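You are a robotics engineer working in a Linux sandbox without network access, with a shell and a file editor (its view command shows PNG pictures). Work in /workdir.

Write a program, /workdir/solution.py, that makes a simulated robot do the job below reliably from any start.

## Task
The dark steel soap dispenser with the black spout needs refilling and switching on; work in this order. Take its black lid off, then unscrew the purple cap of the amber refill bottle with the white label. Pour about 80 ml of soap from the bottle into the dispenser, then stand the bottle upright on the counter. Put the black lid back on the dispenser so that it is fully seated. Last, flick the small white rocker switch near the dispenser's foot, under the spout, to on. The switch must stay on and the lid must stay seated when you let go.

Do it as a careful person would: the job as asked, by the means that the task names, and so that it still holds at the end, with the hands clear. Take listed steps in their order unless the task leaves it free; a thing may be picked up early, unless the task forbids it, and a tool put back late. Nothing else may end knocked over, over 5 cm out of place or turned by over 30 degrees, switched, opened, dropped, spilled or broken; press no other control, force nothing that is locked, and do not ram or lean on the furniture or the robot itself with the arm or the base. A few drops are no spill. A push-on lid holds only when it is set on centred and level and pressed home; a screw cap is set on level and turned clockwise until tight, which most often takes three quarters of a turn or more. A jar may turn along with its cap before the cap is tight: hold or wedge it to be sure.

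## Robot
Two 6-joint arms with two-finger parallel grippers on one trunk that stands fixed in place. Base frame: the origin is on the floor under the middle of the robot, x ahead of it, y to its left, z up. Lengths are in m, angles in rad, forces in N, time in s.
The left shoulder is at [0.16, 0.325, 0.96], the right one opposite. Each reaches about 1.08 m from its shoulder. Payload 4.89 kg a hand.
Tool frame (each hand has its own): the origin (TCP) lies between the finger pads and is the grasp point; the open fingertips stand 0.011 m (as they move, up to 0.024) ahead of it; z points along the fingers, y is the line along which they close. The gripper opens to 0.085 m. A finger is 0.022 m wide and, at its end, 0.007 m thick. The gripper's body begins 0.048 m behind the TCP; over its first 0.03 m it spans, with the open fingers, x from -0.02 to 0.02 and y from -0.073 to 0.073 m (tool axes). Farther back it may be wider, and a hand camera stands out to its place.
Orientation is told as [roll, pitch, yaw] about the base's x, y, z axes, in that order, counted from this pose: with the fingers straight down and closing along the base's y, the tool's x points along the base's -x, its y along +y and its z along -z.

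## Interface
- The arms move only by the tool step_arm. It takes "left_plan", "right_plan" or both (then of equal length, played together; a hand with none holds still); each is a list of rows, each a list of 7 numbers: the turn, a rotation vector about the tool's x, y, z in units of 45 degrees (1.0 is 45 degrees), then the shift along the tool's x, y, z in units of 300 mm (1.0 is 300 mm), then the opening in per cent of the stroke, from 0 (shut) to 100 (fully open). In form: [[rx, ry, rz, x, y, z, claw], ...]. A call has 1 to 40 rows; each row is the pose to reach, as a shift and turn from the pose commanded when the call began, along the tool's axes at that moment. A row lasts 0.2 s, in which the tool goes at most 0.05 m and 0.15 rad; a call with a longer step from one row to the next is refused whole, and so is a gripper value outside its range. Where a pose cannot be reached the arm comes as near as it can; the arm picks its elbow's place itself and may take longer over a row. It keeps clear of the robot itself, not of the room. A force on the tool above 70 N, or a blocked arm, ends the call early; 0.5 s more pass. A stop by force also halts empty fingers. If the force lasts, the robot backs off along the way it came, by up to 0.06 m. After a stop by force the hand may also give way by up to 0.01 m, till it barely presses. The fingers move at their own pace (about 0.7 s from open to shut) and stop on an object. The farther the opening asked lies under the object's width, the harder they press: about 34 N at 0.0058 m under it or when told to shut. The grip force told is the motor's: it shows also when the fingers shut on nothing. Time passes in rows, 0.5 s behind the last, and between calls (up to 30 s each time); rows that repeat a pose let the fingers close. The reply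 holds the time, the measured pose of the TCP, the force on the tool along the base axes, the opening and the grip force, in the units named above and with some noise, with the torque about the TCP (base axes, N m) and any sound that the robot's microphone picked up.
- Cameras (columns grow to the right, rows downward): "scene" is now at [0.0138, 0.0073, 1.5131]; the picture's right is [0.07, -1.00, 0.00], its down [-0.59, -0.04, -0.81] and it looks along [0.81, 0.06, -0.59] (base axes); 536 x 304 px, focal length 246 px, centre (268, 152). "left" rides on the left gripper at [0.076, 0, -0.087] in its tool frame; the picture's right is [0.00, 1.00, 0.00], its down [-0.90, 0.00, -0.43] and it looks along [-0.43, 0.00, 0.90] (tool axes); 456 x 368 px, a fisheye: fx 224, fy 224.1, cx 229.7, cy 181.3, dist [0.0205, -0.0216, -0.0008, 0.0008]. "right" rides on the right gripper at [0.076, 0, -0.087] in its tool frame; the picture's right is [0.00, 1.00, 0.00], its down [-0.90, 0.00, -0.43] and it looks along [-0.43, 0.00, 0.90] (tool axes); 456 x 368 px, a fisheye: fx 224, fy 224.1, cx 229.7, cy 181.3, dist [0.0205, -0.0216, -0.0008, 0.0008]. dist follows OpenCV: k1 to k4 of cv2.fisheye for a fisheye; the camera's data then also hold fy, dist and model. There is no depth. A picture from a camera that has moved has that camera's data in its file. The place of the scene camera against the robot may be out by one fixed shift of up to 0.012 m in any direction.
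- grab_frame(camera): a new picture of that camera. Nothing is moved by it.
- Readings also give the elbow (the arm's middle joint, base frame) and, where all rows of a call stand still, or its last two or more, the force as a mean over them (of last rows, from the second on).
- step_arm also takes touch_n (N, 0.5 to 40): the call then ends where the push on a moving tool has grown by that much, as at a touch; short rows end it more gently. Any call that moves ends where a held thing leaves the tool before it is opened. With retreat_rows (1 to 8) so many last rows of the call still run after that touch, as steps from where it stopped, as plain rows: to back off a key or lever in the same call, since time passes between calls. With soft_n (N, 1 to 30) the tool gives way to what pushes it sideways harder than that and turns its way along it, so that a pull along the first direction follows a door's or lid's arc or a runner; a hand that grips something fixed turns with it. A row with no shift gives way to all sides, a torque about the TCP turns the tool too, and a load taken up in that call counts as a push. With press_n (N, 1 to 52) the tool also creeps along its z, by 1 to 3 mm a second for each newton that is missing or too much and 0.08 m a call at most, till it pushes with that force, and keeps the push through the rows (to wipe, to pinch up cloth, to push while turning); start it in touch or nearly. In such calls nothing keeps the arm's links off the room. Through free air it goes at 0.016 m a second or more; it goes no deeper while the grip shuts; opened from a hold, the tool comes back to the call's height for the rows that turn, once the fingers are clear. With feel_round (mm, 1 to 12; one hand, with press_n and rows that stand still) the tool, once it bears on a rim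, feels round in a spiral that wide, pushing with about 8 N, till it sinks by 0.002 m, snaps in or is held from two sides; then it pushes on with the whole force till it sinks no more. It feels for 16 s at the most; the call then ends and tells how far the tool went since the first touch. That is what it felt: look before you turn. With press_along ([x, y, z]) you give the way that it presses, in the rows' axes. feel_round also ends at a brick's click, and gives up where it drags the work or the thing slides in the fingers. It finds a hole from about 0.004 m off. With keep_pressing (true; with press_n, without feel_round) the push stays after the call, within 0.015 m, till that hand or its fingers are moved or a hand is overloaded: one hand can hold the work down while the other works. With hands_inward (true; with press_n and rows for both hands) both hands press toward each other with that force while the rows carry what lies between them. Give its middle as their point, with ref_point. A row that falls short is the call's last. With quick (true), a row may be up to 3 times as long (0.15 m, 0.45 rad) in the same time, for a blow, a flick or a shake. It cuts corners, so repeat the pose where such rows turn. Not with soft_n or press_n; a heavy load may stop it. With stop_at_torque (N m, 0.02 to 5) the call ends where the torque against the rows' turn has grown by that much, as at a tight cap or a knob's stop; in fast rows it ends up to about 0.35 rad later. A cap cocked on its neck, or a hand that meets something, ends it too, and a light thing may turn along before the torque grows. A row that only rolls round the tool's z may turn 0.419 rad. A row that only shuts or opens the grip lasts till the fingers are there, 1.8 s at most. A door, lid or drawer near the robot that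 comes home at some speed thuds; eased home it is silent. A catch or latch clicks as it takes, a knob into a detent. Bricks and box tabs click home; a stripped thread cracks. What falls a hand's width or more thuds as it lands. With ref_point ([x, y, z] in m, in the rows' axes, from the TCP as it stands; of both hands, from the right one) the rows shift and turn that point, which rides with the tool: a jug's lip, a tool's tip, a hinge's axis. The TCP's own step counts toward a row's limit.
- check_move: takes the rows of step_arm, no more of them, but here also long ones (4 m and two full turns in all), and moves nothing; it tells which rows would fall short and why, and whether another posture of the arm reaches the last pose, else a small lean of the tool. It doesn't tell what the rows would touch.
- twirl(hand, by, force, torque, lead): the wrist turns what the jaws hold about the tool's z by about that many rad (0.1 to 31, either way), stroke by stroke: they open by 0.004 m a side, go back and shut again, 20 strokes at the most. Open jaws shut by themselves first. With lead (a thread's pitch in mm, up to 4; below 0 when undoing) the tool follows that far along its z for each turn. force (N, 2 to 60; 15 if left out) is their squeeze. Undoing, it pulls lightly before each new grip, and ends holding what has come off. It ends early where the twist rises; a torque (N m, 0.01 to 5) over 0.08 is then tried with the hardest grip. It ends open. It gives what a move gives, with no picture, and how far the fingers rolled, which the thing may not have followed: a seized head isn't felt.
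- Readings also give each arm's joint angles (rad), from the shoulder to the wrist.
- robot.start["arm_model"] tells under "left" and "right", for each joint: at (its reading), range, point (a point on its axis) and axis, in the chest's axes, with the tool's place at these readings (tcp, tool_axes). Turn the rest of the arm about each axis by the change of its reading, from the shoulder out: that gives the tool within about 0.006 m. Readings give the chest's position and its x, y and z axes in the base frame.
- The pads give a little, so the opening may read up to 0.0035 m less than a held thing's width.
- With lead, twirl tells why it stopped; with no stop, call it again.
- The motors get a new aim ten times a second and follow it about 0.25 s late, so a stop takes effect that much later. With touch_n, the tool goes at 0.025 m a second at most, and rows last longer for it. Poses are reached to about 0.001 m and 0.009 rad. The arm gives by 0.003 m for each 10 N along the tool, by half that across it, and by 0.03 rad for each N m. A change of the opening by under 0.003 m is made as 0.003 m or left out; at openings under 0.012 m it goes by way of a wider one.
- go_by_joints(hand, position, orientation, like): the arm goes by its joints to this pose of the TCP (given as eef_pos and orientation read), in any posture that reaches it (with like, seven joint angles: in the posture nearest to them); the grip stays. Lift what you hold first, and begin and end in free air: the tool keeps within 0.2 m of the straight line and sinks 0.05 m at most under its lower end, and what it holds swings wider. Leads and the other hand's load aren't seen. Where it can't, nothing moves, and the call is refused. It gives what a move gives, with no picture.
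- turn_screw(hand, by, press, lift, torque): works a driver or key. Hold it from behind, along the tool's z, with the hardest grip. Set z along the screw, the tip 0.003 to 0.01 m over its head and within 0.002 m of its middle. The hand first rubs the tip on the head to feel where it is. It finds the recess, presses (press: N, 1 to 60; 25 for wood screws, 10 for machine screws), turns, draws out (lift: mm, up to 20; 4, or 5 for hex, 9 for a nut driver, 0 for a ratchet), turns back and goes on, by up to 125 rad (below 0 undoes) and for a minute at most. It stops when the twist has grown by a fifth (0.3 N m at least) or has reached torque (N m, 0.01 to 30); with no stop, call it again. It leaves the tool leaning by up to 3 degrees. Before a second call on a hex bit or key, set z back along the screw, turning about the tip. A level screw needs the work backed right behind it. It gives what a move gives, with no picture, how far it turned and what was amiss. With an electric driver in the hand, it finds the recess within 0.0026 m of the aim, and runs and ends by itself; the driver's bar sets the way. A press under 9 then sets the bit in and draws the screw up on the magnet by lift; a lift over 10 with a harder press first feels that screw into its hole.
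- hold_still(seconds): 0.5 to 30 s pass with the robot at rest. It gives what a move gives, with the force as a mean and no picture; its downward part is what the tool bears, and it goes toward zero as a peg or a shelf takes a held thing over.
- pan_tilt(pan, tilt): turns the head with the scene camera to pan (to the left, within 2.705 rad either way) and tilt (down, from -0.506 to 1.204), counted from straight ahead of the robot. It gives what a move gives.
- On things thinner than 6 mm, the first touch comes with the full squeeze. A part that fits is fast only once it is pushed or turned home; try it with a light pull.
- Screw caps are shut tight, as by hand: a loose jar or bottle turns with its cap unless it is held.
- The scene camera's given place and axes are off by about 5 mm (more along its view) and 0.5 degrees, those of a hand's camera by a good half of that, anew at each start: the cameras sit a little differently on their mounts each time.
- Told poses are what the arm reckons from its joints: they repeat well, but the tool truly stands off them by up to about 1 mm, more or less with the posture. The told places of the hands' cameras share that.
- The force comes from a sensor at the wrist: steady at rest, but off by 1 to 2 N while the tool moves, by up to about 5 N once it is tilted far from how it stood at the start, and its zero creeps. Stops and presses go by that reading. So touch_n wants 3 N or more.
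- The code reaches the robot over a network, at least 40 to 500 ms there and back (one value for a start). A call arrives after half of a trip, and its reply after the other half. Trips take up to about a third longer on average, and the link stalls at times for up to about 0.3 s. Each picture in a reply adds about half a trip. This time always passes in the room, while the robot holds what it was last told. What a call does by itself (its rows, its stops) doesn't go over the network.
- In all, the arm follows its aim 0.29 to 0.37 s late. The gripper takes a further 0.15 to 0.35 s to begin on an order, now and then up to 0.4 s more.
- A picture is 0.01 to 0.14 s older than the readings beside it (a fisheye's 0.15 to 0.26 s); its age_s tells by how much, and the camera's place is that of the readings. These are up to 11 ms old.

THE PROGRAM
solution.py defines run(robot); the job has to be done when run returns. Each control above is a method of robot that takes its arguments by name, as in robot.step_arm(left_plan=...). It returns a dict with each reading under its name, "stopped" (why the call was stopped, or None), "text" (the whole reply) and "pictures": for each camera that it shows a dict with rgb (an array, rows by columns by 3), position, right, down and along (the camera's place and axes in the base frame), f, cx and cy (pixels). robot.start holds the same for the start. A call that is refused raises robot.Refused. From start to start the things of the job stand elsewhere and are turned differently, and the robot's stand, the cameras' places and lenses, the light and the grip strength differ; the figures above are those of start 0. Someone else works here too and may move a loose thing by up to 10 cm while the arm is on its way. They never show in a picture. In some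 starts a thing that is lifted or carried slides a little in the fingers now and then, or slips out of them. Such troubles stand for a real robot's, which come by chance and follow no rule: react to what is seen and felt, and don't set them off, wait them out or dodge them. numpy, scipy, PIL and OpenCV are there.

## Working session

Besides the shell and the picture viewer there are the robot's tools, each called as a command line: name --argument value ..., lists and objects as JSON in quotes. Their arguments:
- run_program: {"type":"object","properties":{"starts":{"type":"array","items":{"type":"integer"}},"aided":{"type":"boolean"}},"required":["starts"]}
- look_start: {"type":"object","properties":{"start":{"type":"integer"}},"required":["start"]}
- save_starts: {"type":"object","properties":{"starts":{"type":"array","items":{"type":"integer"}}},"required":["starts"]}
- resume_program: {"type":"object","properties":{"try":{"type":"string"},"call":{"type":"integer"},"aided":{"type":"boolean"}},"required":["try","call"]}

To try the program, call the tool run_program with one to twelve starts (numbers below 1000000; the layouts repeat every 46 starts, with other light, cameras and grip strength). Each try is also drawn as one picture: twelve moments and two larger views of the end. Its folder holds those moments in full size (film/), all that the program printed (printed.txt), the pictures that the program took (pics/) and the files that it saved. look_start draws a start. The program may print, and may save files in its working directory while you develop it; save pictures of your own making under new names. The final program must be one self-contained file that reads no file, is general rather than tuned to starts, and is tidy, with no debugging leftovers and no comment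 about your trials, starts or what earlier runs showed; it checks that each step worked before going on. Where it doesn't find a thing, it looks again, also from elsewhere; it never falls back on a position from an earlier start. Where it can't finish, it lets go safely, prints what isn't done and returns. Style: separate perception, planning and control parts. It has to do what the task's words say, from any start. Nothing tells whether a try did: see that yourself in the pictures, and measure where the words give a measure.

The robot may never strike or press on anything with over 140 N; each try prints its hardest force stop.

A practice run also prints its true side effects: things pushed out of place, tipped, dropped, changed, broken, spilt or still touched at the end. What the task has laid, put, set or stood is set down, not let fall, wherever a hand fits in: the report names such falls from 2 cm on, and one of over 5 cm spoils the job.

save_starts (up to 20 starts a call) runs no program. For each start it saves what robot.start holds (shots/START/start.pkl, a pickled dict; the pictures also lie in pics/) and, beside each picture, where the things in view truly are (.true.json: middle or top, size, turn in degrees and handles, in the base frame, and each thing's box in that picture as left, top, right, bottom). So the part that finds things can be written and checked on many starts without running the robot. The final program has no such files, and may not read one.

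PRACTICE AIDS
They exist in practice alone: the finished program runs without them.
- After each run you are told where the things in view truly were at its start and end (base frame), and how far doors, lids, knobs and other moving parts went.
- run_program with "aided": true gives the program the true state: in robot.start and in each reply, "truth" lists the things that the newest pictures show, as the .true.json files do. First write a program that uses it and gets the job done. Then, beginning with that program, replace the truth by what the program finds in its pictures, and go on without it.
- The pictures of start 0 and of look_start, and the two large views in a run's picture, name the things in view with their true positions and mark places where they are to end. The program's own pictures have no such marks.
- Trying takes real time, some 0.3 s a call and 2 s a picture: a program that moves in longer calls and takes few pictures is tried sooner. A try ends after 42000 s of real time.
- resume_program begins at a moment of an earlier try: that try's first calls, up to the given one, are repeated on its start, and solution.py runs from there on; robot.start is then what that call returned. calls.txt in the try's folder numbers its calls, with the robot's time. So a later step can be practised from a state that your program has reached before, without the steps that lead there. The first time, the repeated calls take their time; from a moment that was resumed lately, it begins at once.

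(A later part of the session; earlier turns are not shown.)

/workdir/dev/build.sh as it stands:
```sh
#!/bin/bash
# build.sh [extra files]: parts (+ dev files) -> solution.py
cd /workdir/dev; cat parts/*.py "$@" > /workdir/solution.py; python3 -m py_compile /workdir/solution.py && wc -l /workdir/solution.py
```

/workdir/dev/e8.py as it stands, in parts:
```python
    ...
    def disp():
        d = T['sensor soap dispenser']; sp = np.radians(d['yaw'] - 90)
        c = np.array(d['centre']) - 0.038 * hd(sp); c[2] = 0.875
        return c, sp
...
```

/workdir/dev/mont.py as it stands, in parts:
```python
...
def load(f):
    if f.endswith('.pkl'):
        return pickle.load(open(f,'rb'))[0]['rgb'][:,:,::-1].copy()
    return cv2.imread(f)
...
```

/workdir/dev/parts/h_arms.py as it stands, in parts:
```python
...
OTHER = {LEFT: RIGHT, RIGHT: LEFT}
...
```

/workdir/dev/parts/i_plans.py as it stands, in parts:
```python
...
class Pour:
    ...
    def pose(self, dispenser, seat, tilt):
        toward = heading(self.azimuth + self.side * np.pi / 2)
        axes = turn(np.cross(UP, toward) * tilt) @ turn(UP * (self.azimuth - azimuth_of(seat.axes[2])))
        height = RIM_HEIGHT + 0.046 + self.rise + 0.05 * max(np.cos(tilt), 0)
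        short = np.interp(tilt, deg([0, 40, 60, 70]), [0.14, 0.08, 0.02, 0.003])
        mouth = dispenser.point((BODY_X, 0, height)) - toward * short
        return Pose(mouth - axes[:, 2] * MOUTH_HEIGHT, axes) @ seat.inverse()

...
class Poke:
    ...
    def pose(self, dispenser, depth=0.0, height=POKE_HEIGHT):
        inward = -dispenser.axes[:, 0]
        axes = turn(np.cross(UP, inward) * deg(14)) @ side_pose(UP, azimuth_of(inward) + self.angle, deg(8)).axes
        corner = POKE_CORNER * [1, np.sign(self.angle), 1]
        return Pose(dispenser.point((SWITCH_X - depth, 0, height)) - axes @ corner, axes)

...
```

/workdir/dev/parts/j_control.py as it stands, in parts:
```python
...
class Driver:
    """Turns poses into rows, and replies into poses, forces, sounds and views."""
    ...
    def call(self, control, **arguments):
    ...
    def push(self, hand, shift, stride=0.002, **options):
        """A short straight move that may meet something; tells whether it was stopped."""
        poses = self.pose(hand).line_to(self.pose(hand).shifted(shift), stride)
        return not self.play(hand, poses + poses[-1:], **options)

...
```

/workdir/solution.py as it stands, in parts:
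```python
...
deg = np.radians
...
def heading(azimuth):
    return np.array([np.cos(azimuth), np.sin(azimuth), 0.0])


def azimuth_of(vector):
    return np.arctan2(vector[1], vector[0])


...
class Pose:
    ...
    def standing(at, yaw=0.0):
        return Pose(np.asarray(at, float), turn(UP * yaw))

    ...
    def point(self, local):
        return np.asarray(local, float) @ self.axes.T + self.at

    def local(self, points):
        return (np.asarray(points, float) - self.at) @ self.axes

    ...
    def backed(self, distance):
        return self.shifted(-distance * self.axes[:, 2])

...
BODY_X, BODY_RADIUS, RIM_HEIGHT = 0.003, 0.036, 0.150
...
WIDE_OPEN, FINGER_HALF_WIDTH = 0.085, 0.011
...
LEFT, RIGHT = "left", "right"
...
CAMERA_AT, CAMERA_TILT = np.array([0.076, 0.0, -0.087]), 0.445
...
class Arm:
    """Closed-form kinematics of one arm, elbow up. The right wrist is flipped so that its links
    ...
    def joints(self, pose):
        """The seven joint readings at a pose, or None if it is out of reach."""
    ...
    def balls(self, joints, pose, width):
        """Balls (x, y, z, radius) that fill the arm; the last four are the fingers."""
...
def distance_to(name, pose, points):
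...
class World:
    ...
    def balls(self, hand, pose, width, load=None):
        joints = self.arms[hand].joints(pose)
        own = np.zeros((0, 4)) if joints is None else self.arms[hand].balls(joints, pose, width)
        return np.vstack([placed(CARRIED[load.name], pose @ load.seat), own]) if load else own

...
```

run_program --starts '[36,37,38,39,40]'

```text
start 36: the program ran to its end; ended at 428 s after 228 calls; force stops 0; side effects: none; picture: runs/037_start36/film.png
truly, at the start (base frame, m): sensor soap dispenser middle [0.724, 0.122, 0.961], turned 161.0 degrees; soap refill bottle middle [0.809, -0.343, 0.974], turned -101.0 degrees; counter top [0.98, -0.33, 0.875], turned 180.0 degrees; dispenser lid middle [0.712, 0.087, 1.032], turned 161.0 degrees
truly, at the end (base frame, m): sensor soap dispenser middle [0.714, 0.125, 0.961], turned 173.0 degrees; soap refill bottle middle [0.81, -0.342, 0.974], turned -159.0 degrees; counter top [0.98, -0.33, 0.875], turned 180.0 degrees; dispenser lid middle [0.71, 0.087, 1.032], turned 173.0 degrees; water jug middle [0.782, 0.478, 0.945], turned 20.0 degrees
truly, parts that move: care chest top drawer slides from 0 (shut) to 360 (open) mm: 0 at the start, 0 to 0 on the way, 0 at the end; care chest middle drawer slides from 0 (shut) to 360 (open) mm: 0 at the start, 0 to 0 on the way, 0 at the end; roller switch turns from -9 (shut) to 9 (open) degrees: -9 at the start, -9 to -9 on the way, -9 at the end; hair dryer switch slides from 0 (shut) to 22 (open) mm: 0 at the start, 0 to 0 on the way, 0 at the end; dispenser switch turns from -9 (shut) to 9 (open) degrees: -9 at the start, -9 to 9 on the way, 9 at the end; makeup chest top drawer slides from 0 (shut) to 360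 (open) mm: 0 at the start, 0 to 0 on the way, 0 at the end; makeup chest middle drawer slides from 0 (shut) to 360 (open) mm: 0 at the start, 0 to 0 on the way, 0 at the end; cleaner button slides from 0 (shut) to 3 (open) mm: -0 at the start, -0 to -0 on the way, -0 at the end

start 37: the program ran to its end; ended at 403 s after 206 calls; force stops 0; side effects: none; picture: runs/037_start37/film.png
truly, at the start (base frame, m): sensor soap dispenser middle [0.733, 0.156, 0.961], turned 97.0 degrees; soap refill bottle middle [0.765, -0.033, 0.974], turned -19.0 degrees; counter top [0.98, -0.38, 0.875], turned 180.0 degrees; dispenser lid middle [0.696, 0.151, 1.032], turned 97.0 degrees
truly, at the end (base frame, m): sensor soap dispenser middle [0.736, 0.154, 0.961], turned 95.0 degrees; soap refill bottle middle [0.881, 0.083, 0.974], turned -13.0 degrees; counter top [0.98, -0.38, 0.875], turned 180.0 degrees; dispenser lid middle [0.699, 0.151, 1.032], turned 94.0 degrees; water jug middle [0.782, 0.428, 0.945], turned 20.0 degrees; silver ring middle [0.916, -0.428, 0.882], turned 180.0 degrees
truly, parts that move: care chest top drawer slides from 0 (shut) to 360 (open) mm: 0 at the start, 0 to 0 on the way, 0 at the end; care chest middle drawer slides from 0 (shut) to 360 (open) mm: 0 at the start, 0 to 0 on the way, 0 at the end; flosser dial turns from 0 (shut) to 160 (open) degrees: 0 at the start, 0 to 0 on the way, 0 at the end; makeup chest top drawer slides from 0 (shut) to 360 (open) mm: 0 at the start, 0 to 0 on the way, 0 at the end; roller switch turns from -9 (shut) to 9 (open) degrees: -9 at the start, -9 to -9 on the way, -9 at the end; dispenser switch turns from -9 (shut) to 9 (open) degrees: -9 at the start, -9 to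 9 on the way, 9 at the end; hair dryer switch slides from 0 (shut) to 22 (open) mm: 0 at the start, 0 to 0 on the way, 0 at the end; roller set lid turns from 0 (shut) to 100 (open) degrees: -0 at the start, -0 to -0 on the way, -0 at the end

start 38: the program ran to its end; ended at 323 s after 176 calls; force stops 0; side effects: none; picture: runs/037_start38/film.png
truly, at the start (base frame, m): sensor soap dispenser middle [0.799, 0.168, 0.961], turned -22.0 degrees; soap refill bottle middle [0.757, -0.02, 0.974], turned 78.0 degrees; counter top [1.08, -0.33, 0.875], turned -180.0 degrees
truly, at the end (base frame, m): sensor soap dispenser middle [0.801, 0.17, 0.961], turned -22.0 degrees; soap refill bottle middle [0.776, -0.022, 0.974], turned 76.0 degrees; counter top [1.08, -0.33, 0.875], turned -180.0 degrees; dispenser lid middle [0.815, 0.205, 1.032], turned -19.0 degrees; water jug middle [0.882, 0.478, 0.945], turned 20.0 degrees
truly, parts that move: care chest top drawer slides from 0 (shut) to 360 (open) mm: 0 at the start, 0 to 0 on the way, 0 at the end; dispenser switch turns from -9 (shut) to 9 (open) degrees: -9 at the start, -9 to 9 on the way, 9 at the end; care chest middle drawer slides from 0 (shut) to 360 (open) mm: 0 at the start, 0 to 0 on the way, 0 at the end; flosser dial turns from 0 (shut) to 160 (open) degrees: 0 at the start, 0 to 0 on the way, 0 at the end; hair dryer switch slides from 0 (shut) to 22 (open) mm: 0 at the start, 0 to 0 on the way, 0 at the end; makeup chest top drawer slides from 0 (shut) to 360 (open) mm: 0 at the start, 0 to 0 on the way, 0 at the end; roller switch turns from -9 (shut) to 9 (open) degrees: -9 at the start, -9 to -9 on the way, -9 at the end; basin plug slides from 0 (shut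) to 14 (open) mm: 14 at the start, 14 to 14 on the way, 14 at the end

start 39: the program ran to its end; ended at 408 s after 207 calls; force stops 0; side effects: none; picture: runs/037_start39/film.png
truly, at the start (base frame, m): sensor soap dispenser middle [0.808, 0.126, 0.961], turned -103.0 degrees; soap refill bottle middle [0.714, -0.236, 0.974], turned -40.0 degrees; counter top [1.03, -0.33, 0.875], turned -180.0 degrees; bottle cap middle [0.714, -0.236, 1.068], turned -40.0 degrees
truly, at the end (base frame, m): sensor soap dispenser middle [0.809, 0.125, 0.961], turned -100.0 degrees; soap refill bottle middle [0.773, -0.295, 0.974], turned -47.0 degrees; counter top [1.03, -0.33, 0.875], turned -180.0 degrees; dispenser lid middle [0.846, 0.118, 1.032], turned -101.0 degrees; bottle cap middle [0.729, 0.379, 0.883], turned -90.0 degrees; water jug middle [0.832, 0.478, 0.945], turned 20.0 degrees
truly, parts that move: makeup chest top drawer slides from 0 (shut) to 360 (open) mm: 0 at the start, 0 to 0 on the way, 0 at the end; dispenser switch turns from -9 (shut) to 9 (open) degrees: -9 at the start, -9 to 9 on the way, 9 at the end; makeup chest middle drawer slides from 0 (shut) to 360 (open) mm: 0 at the start, 0 to 0 on the way, 0 at the end; care chest top drawer slides from 0 (shut) to 360 (open) mm: 0 at the start, 0 to 0 on the way, 0 at the end; care chest middle drawer slides from 0 (shut) to 360 (open) mm: 0 at the start, 0 to 0 on the way, 0 at the end; roller switch turns from -9 (shut) to 9 (open) degrees: -9 at the start, -9 to -9 on the way, -9 at the end; flosser dial turns from 0 (shut) to 160 (open) degrees: 0 at the start, 0 to 0 on the way, 0 at the end; jet button slides from 0 (shut) to 3 (open) mm: -0 at the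 start, -0 to -0 on the way, -0 at the end

start 40: the program ran to its end; ended at 348 s after 202 calls; force stops 0; side effects: none; picture: runs/037_start40/film.png
truly, at the start (base frame, m): sensor soap dispenser middle [0.798, 0.26, 0.961], turned -2.0 degrees; soap refill bottle middle [0.723, -0.01, 0.974], turned -163.0 degrees; counter top [0.98, -0.33, 0.875], turned 180.0 degrees; bottle cap middle [0.723, -0.01, 1.068], turned -163.0 degrees
truly, at the end (base frame, m): sensor soap dispenser middle [0.8, 0.258, 0.961], turned -1.0 degrees; soap refill bottle middle [0.8, 0.049, 0.974], turned -163.0 degrees; counter top [0.98, -0.33, 0.875], turned 180.0 degrees; dispenser lid middle [0.801, 0.295, 1.032], turned -4.0 degrees; water jug middle [0.782, 0.478, 0.945], turned 20.0 degrees; bottle cap middle [0.698, 0.22, 0.883], turned 92.0 degrees
truly, parts that move: makeup chest top drawer slides from 0 (shut) to 360 (open) mm: 0 at the start, 0 to 0 on the way, 0 at the end; dispenser switch turns from -9 (shut) to 9 (open) degrees: -9 at the start, -9 to 9 on the way, 9 at the end; care chest top drawer slides from 0 (shut) to 360 (open) mm: 0 at the start, 0 to 0 on the way, 0 at the end; roller switch turns from -9 (shut) to 9 (open) degrees: -9 at the start, -9 to -9 on the way, -9 at the end; care chest middle drawer slides from 0 (shut) to 360 (open) mm: 0 at the start, 0 to 0 on the way, 0 at the end; flosser dial turns from 0 (shut) to 160 (open) degrees: 0 at the start, 0 to 0 on the way, 0 at the end; hair dryer switch slides from 0 (shut) to 22 (open) mm: 0 at the start, 0 to 0 on the way, 0 at the end; jet button slides from 0 (shut) to 3 (open) mm: -0 at the start, -0 to -0 on the way, -0 at the end
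```

run_program --starts '[41,42,43,44,45]'

```text
start 41: the program ran to its end; ended at 691 s after 361 calls; force stops 0; side effects: none; picture: runs/038_start41/film.png
truly, at the start (base frame, m): sensor soap dispenser middle [0.906, 0.187, 0.961], turned 151.0 degrees; soap refill bottle middle [0.931, -0.155, 0.974], turned -160.0 degrees; counter top [1.08, -0.38, 0.875], turned -180.0 degrees
truly, at the end (base frame, m): sensor soap dispenser middle [0.905, 0.187, 0.961], turned 153.0 degrees; soap refill bottle middle [0.911, -0.156, 0.974], turned -160.0 degrees; counter top [1.08, -0.38, 0.875], turned -180.0 degrees; dispenser switch middle [0.908, 0.192, 0.905], turned to -9.0 degrees (shut -9.0, open 9.0); dispenser lid middle [0.888, 0.154, 1.032], turned 153.0 degrees; water jug middle [0.882, 0.428, 0.945], turned 20.0 degrees; bottle cap middle [0.768, 0.151, 0.883], turned -165.0 degrees
truly, parts that move: care chest top drawer slides from 0 (shut) to 360 (open) mm: 0 at the start, 0 to 0 on the way, 0 at the end; care chest middle drawer slides from 0 (shut) to 360 (open) mm: 0 at the start, 0 to 0 on the way, 0 at the end; hair dryer switch slides from 0 (shut) to 22 (open) mm: 0 at the start, 0 to 0 on the way, 0 at the end; flosser dial turns from 0 (shut) to 160 (open) degrees: 0 at the start, 0 to 0 on the way, 0 at the end; jet button slides from 0 (shut) to 3 (open) mm: -0 at the start, -0 to -0 on the way, -0 at the end; dispenser switch turns from -9 (shut) to 9 (open) degrees: -9 at the start, -9 to -9 on the way, -9 at the end; makeup chest top drawer slides from 0 (shut) to 360 (open) mm: 0 at the start, 0 to 0 on the way, 0 at the end; makeup chest middle drawer slides from 0 (shut) to 360 (open) mm: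 0 at the start, 0 to 0 on the way, 0 at the end
Stopped: the left hand was stopped: stopped in row 5 (left hand): the force on the tool changed by as much as was asked; the commanded pose now lies on the row's line, as far along as the tool got. Not done: flick the switch on; leave the dispenser where it stood, with the hands clear.

start 42: the program ran to its end; ended at 321 s after 178 calls; force stops 0; side effects: none; picture: runs/038_start42/film.png
truly, at the start (base frame, m): sensor soap dispenser middle [0.686, 0.123, 0.961], turned -139.0 degrees; soap refill bottle middle [0.718, -0.166, 0.974], turned 108.0 degrees; counter top [0.98, -0.38, 0.875], turned 180.0 degrees; bottle cap middle [0.718, -0.166, 1.068], turned 108.0 degrees; dispenser lid middle [0.71, 0.094, 1.032], turned -139.0 degrees
truly, at the end (base frame, m): sensor soap dispenser middle [0.687, 0.122, 0.961], turned -140.0 degrees; soap refill bottle middle [0.717, -0.166, 0.974], turned 103.0 degrees; counter top [0.98, -0.38, 0.875], turned 180.0 degrees; dispenser lid middle [0.711, 0.093, 1.032], turned -138.0 degrees; water jug middle [0.782, 0.428, 0.945], turned 20.0 degrees
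truly, parts that move: dispenser switch turns from -9 (shut) to 9 (open) degrees: -9 at the start, -9 to 9 on the way, 9 at the end; care chest top drawer slides from 0 (shut) to 360 (open) mm: 0 at the start, 0 to 0 on the way, 0 at the end; care chest middle drawer slides from 0 (shut) to 360 (open) mm: 0 at the start, 0 to 0 on the way, 0 at the end; hair dryer switch slides from 0 (shut) to 22 (open) mm: 0 at the start, 0 to 0 on the way, 0 at the end; flosser dial turns from 0 (shut) to 160 (open) degrees: 0 at the start, 0 to 0 on the way, 0 at the end; makeup chest top drawer slides from 0 (shut) to 360 (open) mm: 0 at the start, 0 to 0 on the way, 0 at the end; makeup chest middle drawer slides from 0 (shut) to 360 (open) mm: 0 at the start, 0 to 0 on the way, 0 at the end; roller switch turns from -9 (shut) to 9 (open) degrees: -9 at the start, -9 to -9 on the way, -9 at the end

start 43: the program ran to its end; ended at 414 s after 214 calls; force stops 0; side effects: none; picture: runs/038_start43/film.png
truly, at the start (base frame, m): sensor soap dispenser middle [0.816, -0.044, 0.961], turned 157.0 degrees; soap refill bottle middle [0.827, -0.343, 0.974], turned 160.0 degrees; bottle cap middle [0.827, -0.343, 1.068], turned 159.0 degrees; dispenser lid middle [0.801, -0.079, 1.032], turned 157.0 degrees
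truly, at the end (base frame, m): sensor soap dispenser middle [0.81, -0.044, 0.961], turned 161.0 degrees; soap refill bottle middle [0.827, -0.341, 0.974], turned 160.0 degrees; counter top [1.03, -0.38, 0.875], turned -180.0 degrees; water jug middle [0.832, 0.428, 0.945], turned 20.0 degrees; bottle cap middle [0.696, 0.215, 0.883], turned 162.0 degrees; dispenser lid middle [0.798, -0.079, 1.032], turned 160.0 degrees
truly, parts that move: care chest top drawer slides from 0 (shut) to 360 (open) mm: 0 at the start, 0 to 0 on the way, 0 at the end; roller set lid turns from 0 (shut) to 100 (open) degrees: -0 at the start, -0 to -0 on the way, -0 at the end; roller switch turns from -9 (shut) to 9 (open) degrees: -9 at the start, -9 to -9 on the way, -9 at the end; makeup chest top drawer slides from 0 (shut) to 360 (open) mm: 0 at the start, 0 to 0 on the way, 0 at the end; makeup chest middle drawer slides from 0 (shut) to 360 (open) mm: 0 at the start, 0 to 0 on the way, 0 at the end; care chest middle drawer slides from 0 (shut) to 360 (open) mm: 0 at the start, 0 to 0 on the way, 0 at the end; dispenser switch turns from -9 (shut) to 9 (open) degrees: -9 at the start, -9 to 9 on the way, 9 at the end; cleaner button slides from 0 (shut) to 3 (open) mm: -0 at the start, -0 to -0 on the way, -0 at the end

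start 44: the program ran to its end; ended at 479 s after 259 calls; force stops 0; side effects: none; picture: runs/038_start44/film.png
truly, at the start (base frame, m): sensor soap dispenser middle [0.871, 0.167, 0.961], turned -35.0 degrees; soap refill bottle middle [0.7, -0.078, 0.974], turned -93.0 degrees; counter top [1.03, -0.38, 0.875], turned -180.0 degrees; bottle cap middle [0.7, -0.078, 1.068], turned -93.0 degrees
truly, at the end (base frame, m): sensor soap dispenser middle [0.867, 0.17, 0.961], turned -38.0 degrees; soap refill bottle middle [0.841, -0.059, 0.974], turned -101.0 degrees; counter top [1.03, -0.38, 0.875], turned -180.0 degrees; dispenser lid middle [0.89, 0.2, 1.032], turned -39.0 degrees; water jug middle [0.832, 0.428, 0.945], turned 20.0 degrees; bottle cap middle [0.691, 0.16, 0.883], turned -23.0 degrees
truly, parts that move: care chest top drawer slides from 0 (shut) to 360 (open) mm: 0 at the start, 0 to 0 on the way, 0 at the end; jet button slides from 0 (shut) to 3 (open) mm: -0 at the start, -0 to -0 on the way, -0 at the end; flosser dial turns from 0 (shut) to 160 (open) degrees: 0 at the start, 0 to 0 on the way, 0 at the end; hair dryer switch slides from 0 (shut) to 22 (open) mm: 0 at the start, 0 to 0 on the way, 0 at the end; care chest middle drawer slides from 0 (shut) to 360 (open) mm: 0 at the start, 0 to 0 on the way, 0 at the end; makeup chest top drawer slides from 0 (shut) to 360 (open) mm: 0 at the start, 0 to 0 on the way, 0 at the end; dispenser switch turns from -9 (shut) to 9 (open) degrees: -9 at the start, -9 to 9 on the way, 9 at the end; roller switch turns from -9 (shut) to 9 (open) degrees: -9 at the start, -9 to -9 on the way, -9 at the end

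start 45: the program ran to its end; ended at 412 s after 223 calls; force stops 0; side effects: none; picture: runs/038_start45/film.png
truly, at the start (base frame, m): sensor soap dispenser middle [0.875, 0.208, 0.961], turned -148.0 degrees; soap refill bottle middle [0.813, 0.022, 0.974], turned 95.0 degrees; counter top [1.08, -0.33, 0.875], turned 180.0 degrees
truly, at the end (base frame, m): sensor soap dispenser middle [0.875, 0.207, 0.961], turned -153.0 degrees; soap refill bottle middle [0.814, -0.038, 0.974], turned 91.0 degrees; counter top [1.08, -0.33, 0.875], turned 180.0 degrees; dispenser lid middle [0.892, 0.174, 1.032], turned -155.0 degrees; bottle cap middle [0.759, 0.416, 0.883], turned -14.0 degrees; water jug middle [0.882, 0.478, 0.945], turned 20.0 degrees
truly, parts that move: care chest top drawer slides from 0 (shut) to 360 (open) mm: 0 at the start, 0 to 0 on the way, 0 at the end; jet button slides from 0 (shut) to 3 (open) mm: -0 at the start, -0 to -0 on the way, -0 at the end; hair dryer switch slides from 0 (shut) to 22 (open) mm: 0 at the start, 0 to 0 on the way, 0 at the end; care chest middle drawer slides from 0 (shut) to 360 (open) mm: 0 at the start, 0 to 0 on the way, 0 at the end; makeup chest top drawer slides from 0 (shut) to 360 (open) mm: 0 at the start, 0 to 0 on the way, 0 at the end; dispenser switch turns from -9 (shut) to 9 (open) degrees: -9 at the start, -9 to 9 on the way, 9 at the end; roller switch turns from -9 (shut) to 9 (open) degrees: -9 at the start, -9 to -9 on the way, -9 at the end; flosser dial turns from 0 (shut) to 160 (open) degrees: 0 at the start, 0 to 0 on the way, 0 at the end
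```

View /workdir/runs/038_start41/film.png

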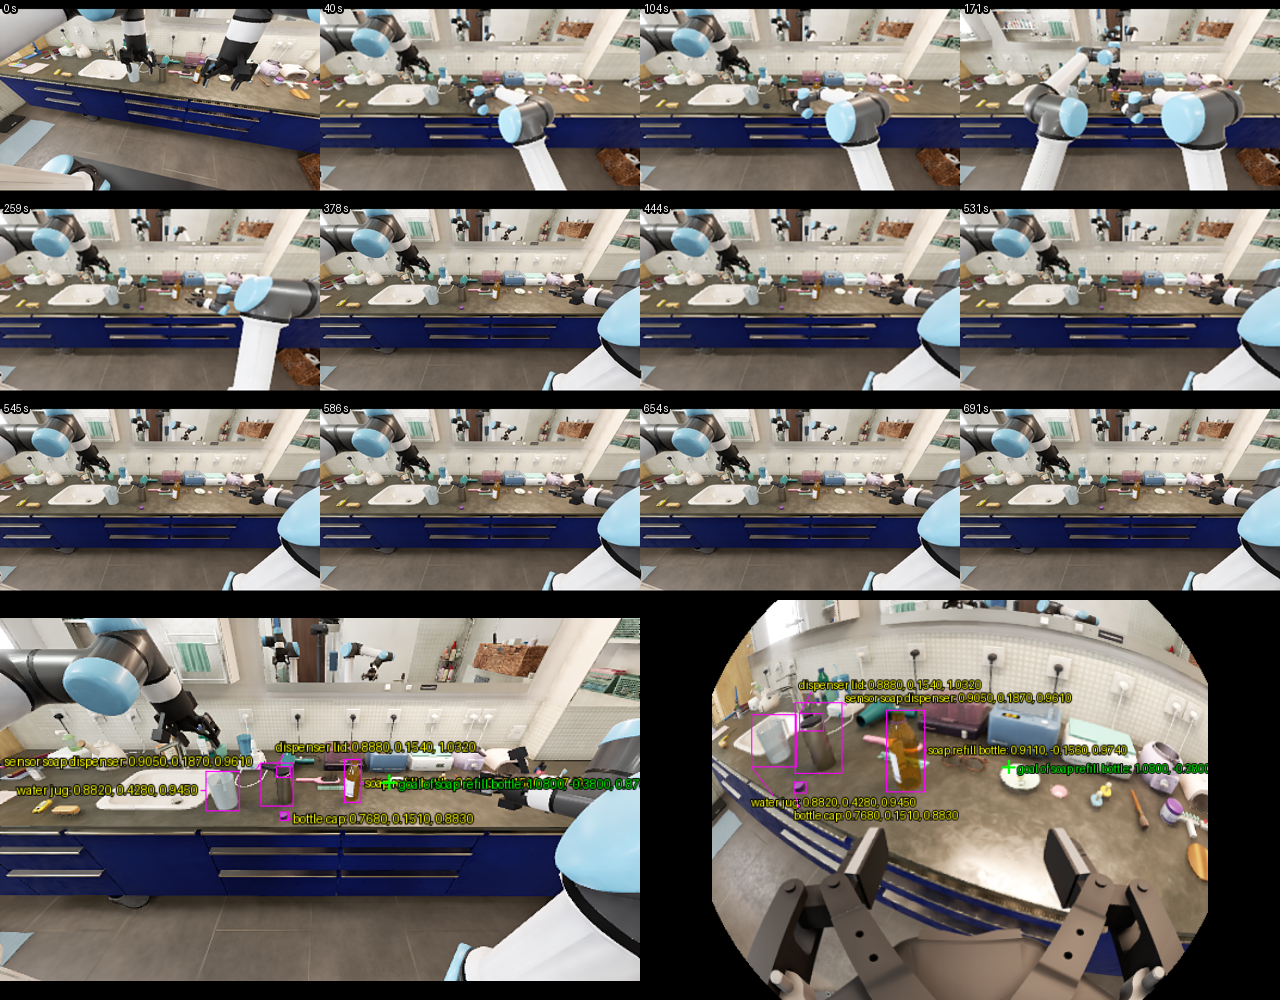

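```bash
cd /workdir; cp solution.py dev/solution_v1_9of10.py; cp -r dev/parts dev/parts_v1; ls runs/038_start41/pics | wc -l; ls runs/038_start41/pics | tail -60 | tr '\n' ' '; awk '{printf "%s:%s:%s ", $1,$2,substr($4,1,4)}' runs/038_start41/calls.txt | fold -w 200 | tail -16
```

```text
336
336_left.json 336_left.png 338_left.json 338_left.png 341_left.json 341_left.png 343_left.json 343_left.png 350_scene.json 350_scene.png 351_right.json 351_right.png 352_left.json 352_left.png 354_left.json 354_left.png 356_scene.json 356_scene.png 357_right.json 357_right.png 358_left.json 358_left.png 359_scene.json 359_scene.png 360_right.json 360_right.png 361_left.json 361_left.png 363_left.json 363_left.png 366_left.json 366_left.png 368_left.json 368_left.png 375_scene.json 375_scene.png 376_right.json 376_right.png 377_left.json 377_left.png 379_left.json 379_left.png 381_scene.json 381_scene.png 382_right.json 382_right.png 383_left.json 383_left.png 384_scene.json 384_scene.png 385_right.json 385_right.png 386_left.json 386_left.png 388_left.json 388_left.png 391_left.json 391_left.png 393_left.json 393_left.png  158:352.8:grab 159:355.6:step 160:357.8:step 161:361.4:step 162:362.7:step 163:364.4:step 164:366.0:step 165:366.3:grab 166:366.8:grab 167:367.4:grab 168:372.7:step 169:373.0:grab 170:378.1:step 171:
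378.5:grab 172:379.0:grab 173:379.6:grab 174:380.2:grab 175:380.7:grab 176:381.3:grab 177:383.9:step 178:384.3:grab 179:386.9:step 180:390.6:step 181:391.0:grab 182:393.7:step 183:394.1:grab 184:396.9
:step 185:399.1:step 186:402.7:step 187:404.1:step 188:405.7:step 189:407.2:step 190:407.6:grab 191:408.1:grab 192:408.7:grab 193:413.8:step 194:414.1:grab 195:419.2:step 196:419.5:grab 197:420.0:grab
 198:420.6:grab 199:421.3:grab 200:421.8:grab 201:422.4:grab 202:425.1:step 203:425.5:grab 204:428.1:step 205:431.8:step 206:432.2:grab 207:434.9:step 208:435.2:grab 209:438.0:step 210:440.2:step 211:
443.8:step 212:445.2:step 213:446.7:step 214:448.4:step 215:448.8:grab 216:449.3:grab 217:449.9:grab 218:455.2:step 219:455.5:grab 220:460.6:step 221:460.9:grab 222:461.5:grab 223:462.1:grab 224:462.7
:grab 225:463.2:grab 226:463.7:grab 227:466.4:step 228:466.7:grab 229:469.4:step 230:473.0:step 231:473.4:grab 232:476.1:step 233:476.4:grab 234:479.1:step 235:481.3:step 236:484.9:step 237:486.3:step
 238:487.9:step 239:489.5:step 240:489.8:grab 241:490.4:grab 242:491.0:grab 243:496.3:step 244:496.6:grab 245:501.7:step 246:502.0:grab 247:502.6:grab 248:503.2:grab 249:503.8:grab 250:504.4:grab 251:
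505.0:grab 252:507.6:step 253:507.9:grab 254:510.6:step 255:514.3:step 256:514.7:grab 257:517.4:step 258:517.7:grab 259:520.5:step 260:522.7:step 261:526.3:step 262:527.7:step 263:529.3:step 264:530.9
:step 265:531.3:grab 266:531.8:grab 267:532.3:grab 268:537.5:step 269:537.9:grab 270:543.0:step 271:543.4:grab 272:543.9:grab 273:544.5:grab 274:545.1:grab 275:545.6:grab 276:546.2:grab 277:548.9:step
 278:549.2:grab 279:551.9:step 280:555.5:step 281:555.8:grab 282:558.5:step 283:558.8:grab 284:561.7:step 285:563.9:step 286:567.5:step 287:568.9:step 288:570.5:step 289:572.0:step 290:572.4:grab 291:
572.9:grab 292:573.4:grab 293:578.4:step 294:578.7:grab 295:584.0:step 296:584.4:grab 297:585.0:grab 298:585.5:grab 299:586.1:grab 300:586.6:grab 301:587.2:grab 302:589.8:step 303:590.2:grab 304:592.8
:step 305:596.6:step 306:597.0:grab 307:599.7:step 308:600.1:grab 309:602.8:step 310:605.0:step 311:608.5:step 312:609.9:step 313:611.4:step 314:613.0:step 315:613.4:grab 316:613.9:grab 317:614.5:grab
 318:619.6:step 319:619.9:grab 320:624.9:step 321:625.2:grab 322:625.7:grab 323:626.3:grab 324:626.9:grab 325:627.4:grab 326:628.0:grab 327:630.8:step 328:631.1:grab 329:633.8:step 330:637.4:step 331:
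637.7:grab 332:640.4:step 333:640.7:grab 334:643.5:step 335:645.7:step 336:649.3:step 337:650.7:step 338:652.4:step 339:653.9:step 340:654.3:grab 341:654.7:grab 342:655.3:grab 343:660.7:step 344:661.0
:grab 345:666.3:step 346:666.7:grab 347:667.2:grab 348:667.8:grab 349:668.5:grab 350:669.0:grab 351:669.5:grab 352:672.2:step 353:672.6:grab 354:675.2:step 355:679.0:step 356:679.3:grab 357:682.0:step
 358:682.4:grab 359:685.2:step 360:687.5:step 361:691.1:step 
```

```bash
cd /workdir/runs/038_start41; sed -n 128,162p calls.txt | awk '{printf "%s:%s:%s ", $1,$2,substr($4,1,4)}'; echo; ls pics/*.png | xargs -n1 basename | sed -n 50,80p | tr '\n' ' '; echo; cat pics/150_left.json 2>/dev/null | head -30; cat /workdir/dev/mont.py
```

```text
128:300.8:step 129:302.7:step 130:303.2:grab 131:303.8:grab 132:312.8:step 133:316.5:step 134:316.9:grab 135:317.4:grab 136:319.0:step 137:319.3:grab 138:319.8:grab 139:321.7:step 140:322.0:grab 141:322.6:grab 142:324.4:step 143:325.7:step 144:328.5:step 145:330.3:step 146:331.8:step 147:333.6:step 148:335.1:step 149:337.1:step 150:338.7:step 151:340.1:step 152:341.5:step 153:343.5:step 154:345.7:step 155:349.4:step 156:349.8:grab 157:352.5:step 158:352.8:grab 159:355.6:step 160:357.8:step 161:361.4:step 162:362.7:step 
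143_left.png 146_left.png 149_left.png 151_left.png 153_left.png 157_left.png 158_left.png 162_left.png 163_left.png 165_left.png 166_left.png 169_left.png 170_left.png 186_left.png 188_left.png 196_scene.png 197_right.png 198_left.png 200_left.png 202_scene.png 203_right.png 204_left.png 205_scene.png 206_right.png 207_left.png 209_left.png 212_left.png 214_left.png 222_scene.png 223_right.png 224_left.png 
import sys,pickle,cv2,numpy as np
def load(f):
    if f.endswith('.pkl'):
        return pickle.load(open(f,'rb'))[0]['rgb'][:,:,::-1].copy()
    return cv2.imread(f)
def mont(out,ims,cols=3,scale=1.0,names=None):
    ims=[cv2.resize(i,None,fx=scale,fy=scale,interpolation=cv2.INTER_CUBIC) for i in ims]
    H=max(i.shape[0] for i in ims);W=max(i.shape[1] for i in ims)
    ims=[cv2.copyMakeBorder(i,0,H-i.shape[0],0,W-i.shape[1],0) for i in ims]
    if names:
        for i,n in zip(ims,names): cv2.putText(i,str(n),(3,14),0,0.5,(0,0,255),1)
    while len(ims)%cols: ims.append(np.zeros_like(ims[0]))
    cv2.imwrite(out,np.vstack([np.hstack(ims[i:i+cols]) for i in range(0,len(ims),cols)]))
if __name__=='__main__':
    fs=sys.argv[4:]
    mont(sys.argv[1],[load(f) for f in fs],int(sys.argv[2]),float(sys.argv[3]),[f.split('/')[-1] for f in fs])
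```

```bash
cd /workdir/runs/038_start41/pics; python3 /workdir/dev/mont.py /workdir/v/m.png 3 0.9 169_left.png 170_left.png 186_left.png 188_left.png 212_left.png 214_left.png; for n in 186 188 212 214; do python3 -c "
import json;d=json.load(open('${n}_left.json'));print({k:d[k] for k in ('position','right','down','along')})"; done
```

```text
{'position': [0.9007, 0.2956, 1.1074], 'right': [0.9968, -0.0795, 0.0016], 'down': [-0.0488, -0.5955, 0.8018], 'along': [-0.0627, -0.7994, -0.5976]}
{'position': [0.8972, 0.2803, 1.079], 'right': [0.998, -0.0626, 0.0017], 'down': [-0.0383, -0.5896, 0.8068], 'along': [-0.0495, -0.8053, -0.5908]}
{'position': [0.8977, 0.2934, 1.1069], 'right': [0.9981, -0.0607, -0.0001], 'down': [-0.0361, -0.5948, 0.8031], 'along': [-0.0488, -0.8016, -0.5959]}
{'position': [0.8974, 0.2799, 1.0797], 'right': [0.9981, -0.0608, -0.0002], 'down': [-0.0361, -0.5951, 0.8028], 'along': [-0.0489, -0.8013, -0.5962]}
```

View /workdir/v/m.png

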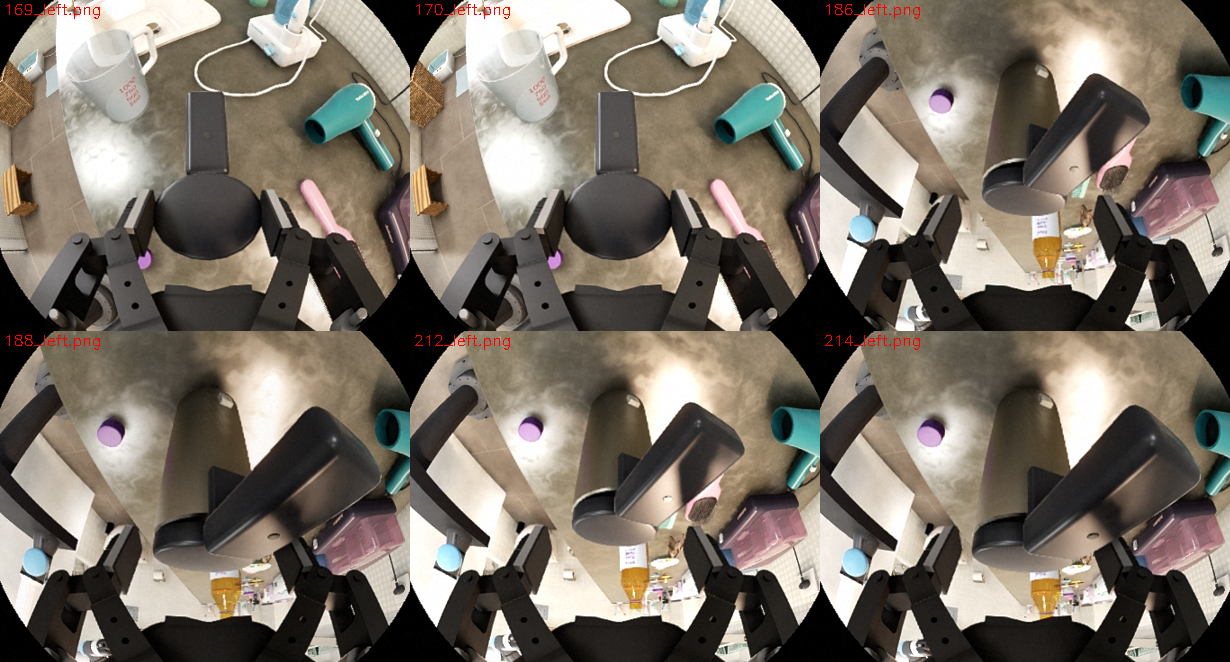

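```bash
cd /workdir/dev; cat > y1.py <<'E'
exec(open('/workdir/solution.py').read())
import json
d=json.load(open('/workdir/runs/038_start41/pics/214_left.json'))
C=np.column_stack([d['right'],d['down'],d['along']])
Ct=np.column_stack([[0,1,0],[-0.90,0,-0.43],[-0.43,0,0.90]]); Ct=Ct/np.linalg.norm(Ct,axis=0)
R=C@Ct.T; U,_,V=np.linalg.svd(R); R=U@V
tool=Pose(np.array(d['position'])-R@CAMERA_AT,R)
yaw=deg(153-90); disp=Pose.standing(np.array([0.905,0.187,0.875])-0.0375*heading(yaw),yaw)
print('tool',tool.at,'lean',np.degrees(np.pi-tool.lean), 'cam az',np.degrees(azimuth_of(R[:,0])), np.degrees(yaw))
import pickle,glob
start=pickle.load(open(sorted(glob.glob('/workdir/shots/*/start.pkl'))[0],'rb'))
arm=Arm(start,LEFT)
for adv in (0,0.016,0.025,0.0325):
    p=tool.backed(-adv); j=arm.joints(p); b=arm.balls(j,p,WIDE_OPEN)[-15:]
    print(adv, np.round(1000*disp.local(p.at)), np.round(1000*(distance_to('dispenser',disp,b[:,:3])-b[:,3])))
    # finger boxes against the spout
    for side in (-1,1):
        pts=np.array([(x,side*y,z) for x in np.linspace(-.011,.011,5) for y in (0.0425,0.05) for z in np.linspace(-0.025,0.011,8)])
        q=disp.local(p.point(pts)); g=np.linalg.norm(np.maximum(np.maximum([0.031,-0.0166,0.1526]-q,q-[0.1074,0.0166,0.1715]),0),axis=1)
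        print('   pad',side,round(1000*g.min(),1), 'body',round(1000*(np.hypot(q[:,0]-BODY_X,q[:,1])-0.036)[q[:,2]<0.164].min(),1) if (q[:,2]<0.164).any() else '')
E
python3 y1.py
```

```text
tool [0.89083574 0.17225051 1.03830558] lean 27.863095428926318 cam az 86.5202974132079 63.0
0 [ 18.   6. 163.] [30. 55. 76. 71. 73. 36. 39. 34. 51. 22. 35.  9. 15.  3.  2.]
   pad -1 37.9 body 6.0
   pad 1 9.8 body 7.0
0.016 [ 11.   3. 149.] [16. 41. 62. 57. 60. 21. 25. 23. 37. 13. 22.  5.  4.  1. -0.]
   pad -1 38.0 body 6.0
   pad 1 10.9 body 7.0
0.025 [  7.   1. 141.] [10. 33. 54. 49. 52. 14. 17. 17. 29. 11. 15.  3.  2.  0. -1.]
   pad -1 38.5 body 6.0
   pad 1 12.6 body 7.0
0.0325 [  4.  -0. 135.] [ 5. 26. 48. 42. 47.  7. 11. 13. 23. 11. 11.  2.  1.  0. -1.]
   pad -1 39.2 body 6.0
   pad 1 14.0 body 7.0
```

```bash
cd /workdir/dev; cat > X.py <<'E'

def run(robot):
    d = Driver(robot); d.opening[LEFT] = WIDE_OPEN
    def mean():
        r = d.call('hold_still', seconds=1.0); return np.array(r['left_wrist_force']), np.array(r['left_torque'])
    d.opening = {h: WIDE_OPEN for h in OTHER}
    f0, t0 = mean(); p0 = d.pose(LEFT)
    d.push(LEFT, p0.axes[:, 2] * 0.02, 0.005, touch_n=6)
    f0, t0 = mean()
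    for k in range(16):
        d.push(LEFT, p0.axes[:, 2] * 0.001, 0.001)
        f, t = mean(); f, t = f - f0, t - t0; p = d.pose(LEFT)
        F, T = f @ p.axes, t @ p.axes
        if np.linalg.norm(F) > 1.5:
            r = np.cross(F, T) / (F @ F); 
            print(round(1000 * p0.local(p.at)[2], 1), 'Fbase', f.round(1), 'F', F.round(1), 'T', T.round(2), 'line at z=-50,-80', [(1000 * (r + F * (z - r[2]) / F[2])).round() for z in (-0.05, -0.08)])
        if np.linalg.norm(F) > 12: break
    print(p.at, p.axes.round(3))
    d.push(LEFT, -p0.axes[:, 2] * 0.03, 0.005)
E
./build.sh X.py
```

```text
2242 /workdir/solution.py
```

resume_program --try "038_start41" --call 158

```text
start 41: the program ran to its end; ended at 413 s after 34 calls; force stops 0; side effects: none; picture: runs/039_start41/film.png
truly, at the start (base frame, m): sensor soap dispenser middle [0.906, 0.187, 0.961], turned 151.0 degrees; soap refill bottle middle [0.931, -0.155, 0.974], turned -160.0 degrees; counter top [1.08, -0.38, 0.875], turned -180.0 degrees
truly, at the end (base frame, m): sensor soap dispenser middle [0.906, 0.187, 0.961], turned 153.0 degrees; soap refill bottle middle [0.911, -0.156, 0.974], turned -160.0 degrees; counter top [1.08, -0.38, 0.875], turned -180.0 degrees; dispenser switch middle [0.908, 0.192, 0.905], turned to -9.0 degrees (shut -9.0, open 9.0); dispenser lid middle [0.889, 0.154, 1.032], turned 153.0 degrees; bottle cap middle [0.768, 0.151, 0.883], turned -165.0 degrees; care chest top drawer middle [0.902, 0.2, 0.77], slid to 0.0 (shut 0.0, open 0.36); water jug middle [0.882, 0.428, 0.945], turned 20.0 degrees; hairbrush middle [1.056, 0.005, 0.895], turned -90.0 degrees; comb middle [0.994, -0.08, 0.877], turned -90.0 degrees; flosser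 hose middle [1.105, 0.361, 0.895]; hair dryer middle [1.195, 0.123, 0.914], turned -90.0 degrees; flosser wand middle [1.198, 0.357, 1.035], turned -90.0 degrees; hair dryer switch middle [1.248, 0.105, 0.921], slid to 0.0 (shut 0.0, open 0.022); care chest middle drawer middle [0.903, 0.2, 0.621], slid to 0.0 (shut 0.0, open 0.36); heated roller middle [1.235, -0.075, 0.95], turned -180.0 degrees
truly, parts that move: care chest top drawer slides from 0 (shut) to 360 (open) mm: 0 at the start, 0 to 0 on the way, 0 at the end; care chest middle drawer slides from 0 (shut) to 360 (open) mm: 0 at the start, 0 to 0 on the way, 0 at the end; makeup chest top drawer slides from 0 (shut) to 360 (open) mm: 0 at the start, 0 to 0 on the way, 0 at the end; makeup chest middle drawer slides from 0 (shut) to 360 (open) mm: 0 at the start, 0 to 0 on the way, 0 at the end; roller set lid turns from 0 (shut) to 100 (open) degrees: -0 at the start, -0 to -0 on the way, -0 at the end; cleaner lid turns from 0 (shut) to 100 (open) degrees: -0 at the start, -0 to -0 on the way, -0 at the end; dispenser switch turns from -9 (shut) to 9 (open) degrees: -9 at the start, -9 to -9 on the way, -9 at the end; hair dryer switch slides from 0 (shut) to 22 (open) mm: 0 at the start, 0 to 0 on the way, 0 at the end
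25.8 Fbase [1.6 0.4 2.8] F [-0.9  1.6 -2.7] T [-0.05  0.12  0.05] line at z=-50,-80 [array([ 24.,  43., -50.]), array([ 14.,  60., -80.])]
26.5 Fbase [1.  0.4 4. ] F [-1.5  1.  -3.7] T [-0.08  0.16  0.07] line at z=-50,-80 [array([ 22.,  34., -50.]), array([ 10.,  42., -80.])]
27.1 Fbase [ 1.2 -0.2  4.9] F [-2.4  1.2 -4.3] T [-0.08  0.23  0.1 ] line at z=-50,-80 [array([ 25.,  32., -50.]), array([  8.,  41., -80.])]
27.1 Fbase [2.8 0.7 5.7] F [-1.9  2.8 -5.4] T [-0.09  0.19  0.12] line at z=-50,-80 [array([ 17.,  42., -50.]), array([  6.,  58., -80.])]
27.5 Fbase [2.3 0.6 7. ] F [-2.6  2.3 -6.5] T [-0.16  0.24  0.13] line at z=-50,-80 [array([ 17.,  42., -50.]), array([  5.,  52., -80.])]
27.5 Fbase [1.9 0.6 7.9] F [-3.1  1.9 -7.3] T [-0.22  0.27  0.15] line at z=-50,-80 [array([ 15.,  43., -50.]), array([  3.,  51., -80.])]
27.8 Fbase [1.4 2.7 9.5] F [-2.   1.4 -9.7] T [-0.27  0.24  0.12] line at z=-50,-80 [array([ 15.,  36., -50.]), array([  9.,  40., -80.])]
27.9 Fbase [ 0.4  2.9 10.6] F [ -2.4   0.4 -10.7] T [-0.37  0.26  0.14] line at z=-50,-80 [array([ 13.,  37., -50.]), array([  6.,  38., -80.])]
28.3 Fbase [-0.8  4.5 12. ] F [ -1.7  -0.8 -12.7] T [-0.52  0.24  0.11] line at z=-50,-80 [array([ 12.,  38., -50.]), array([  8.,  36., -80.])]
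[0.8904 0.1579 1.0142] [[ 0.06   0.998 -0.01 ]
 [ 0.883 -0.058 -0.467]
 [-0.466  0.019 -0.884]]
```

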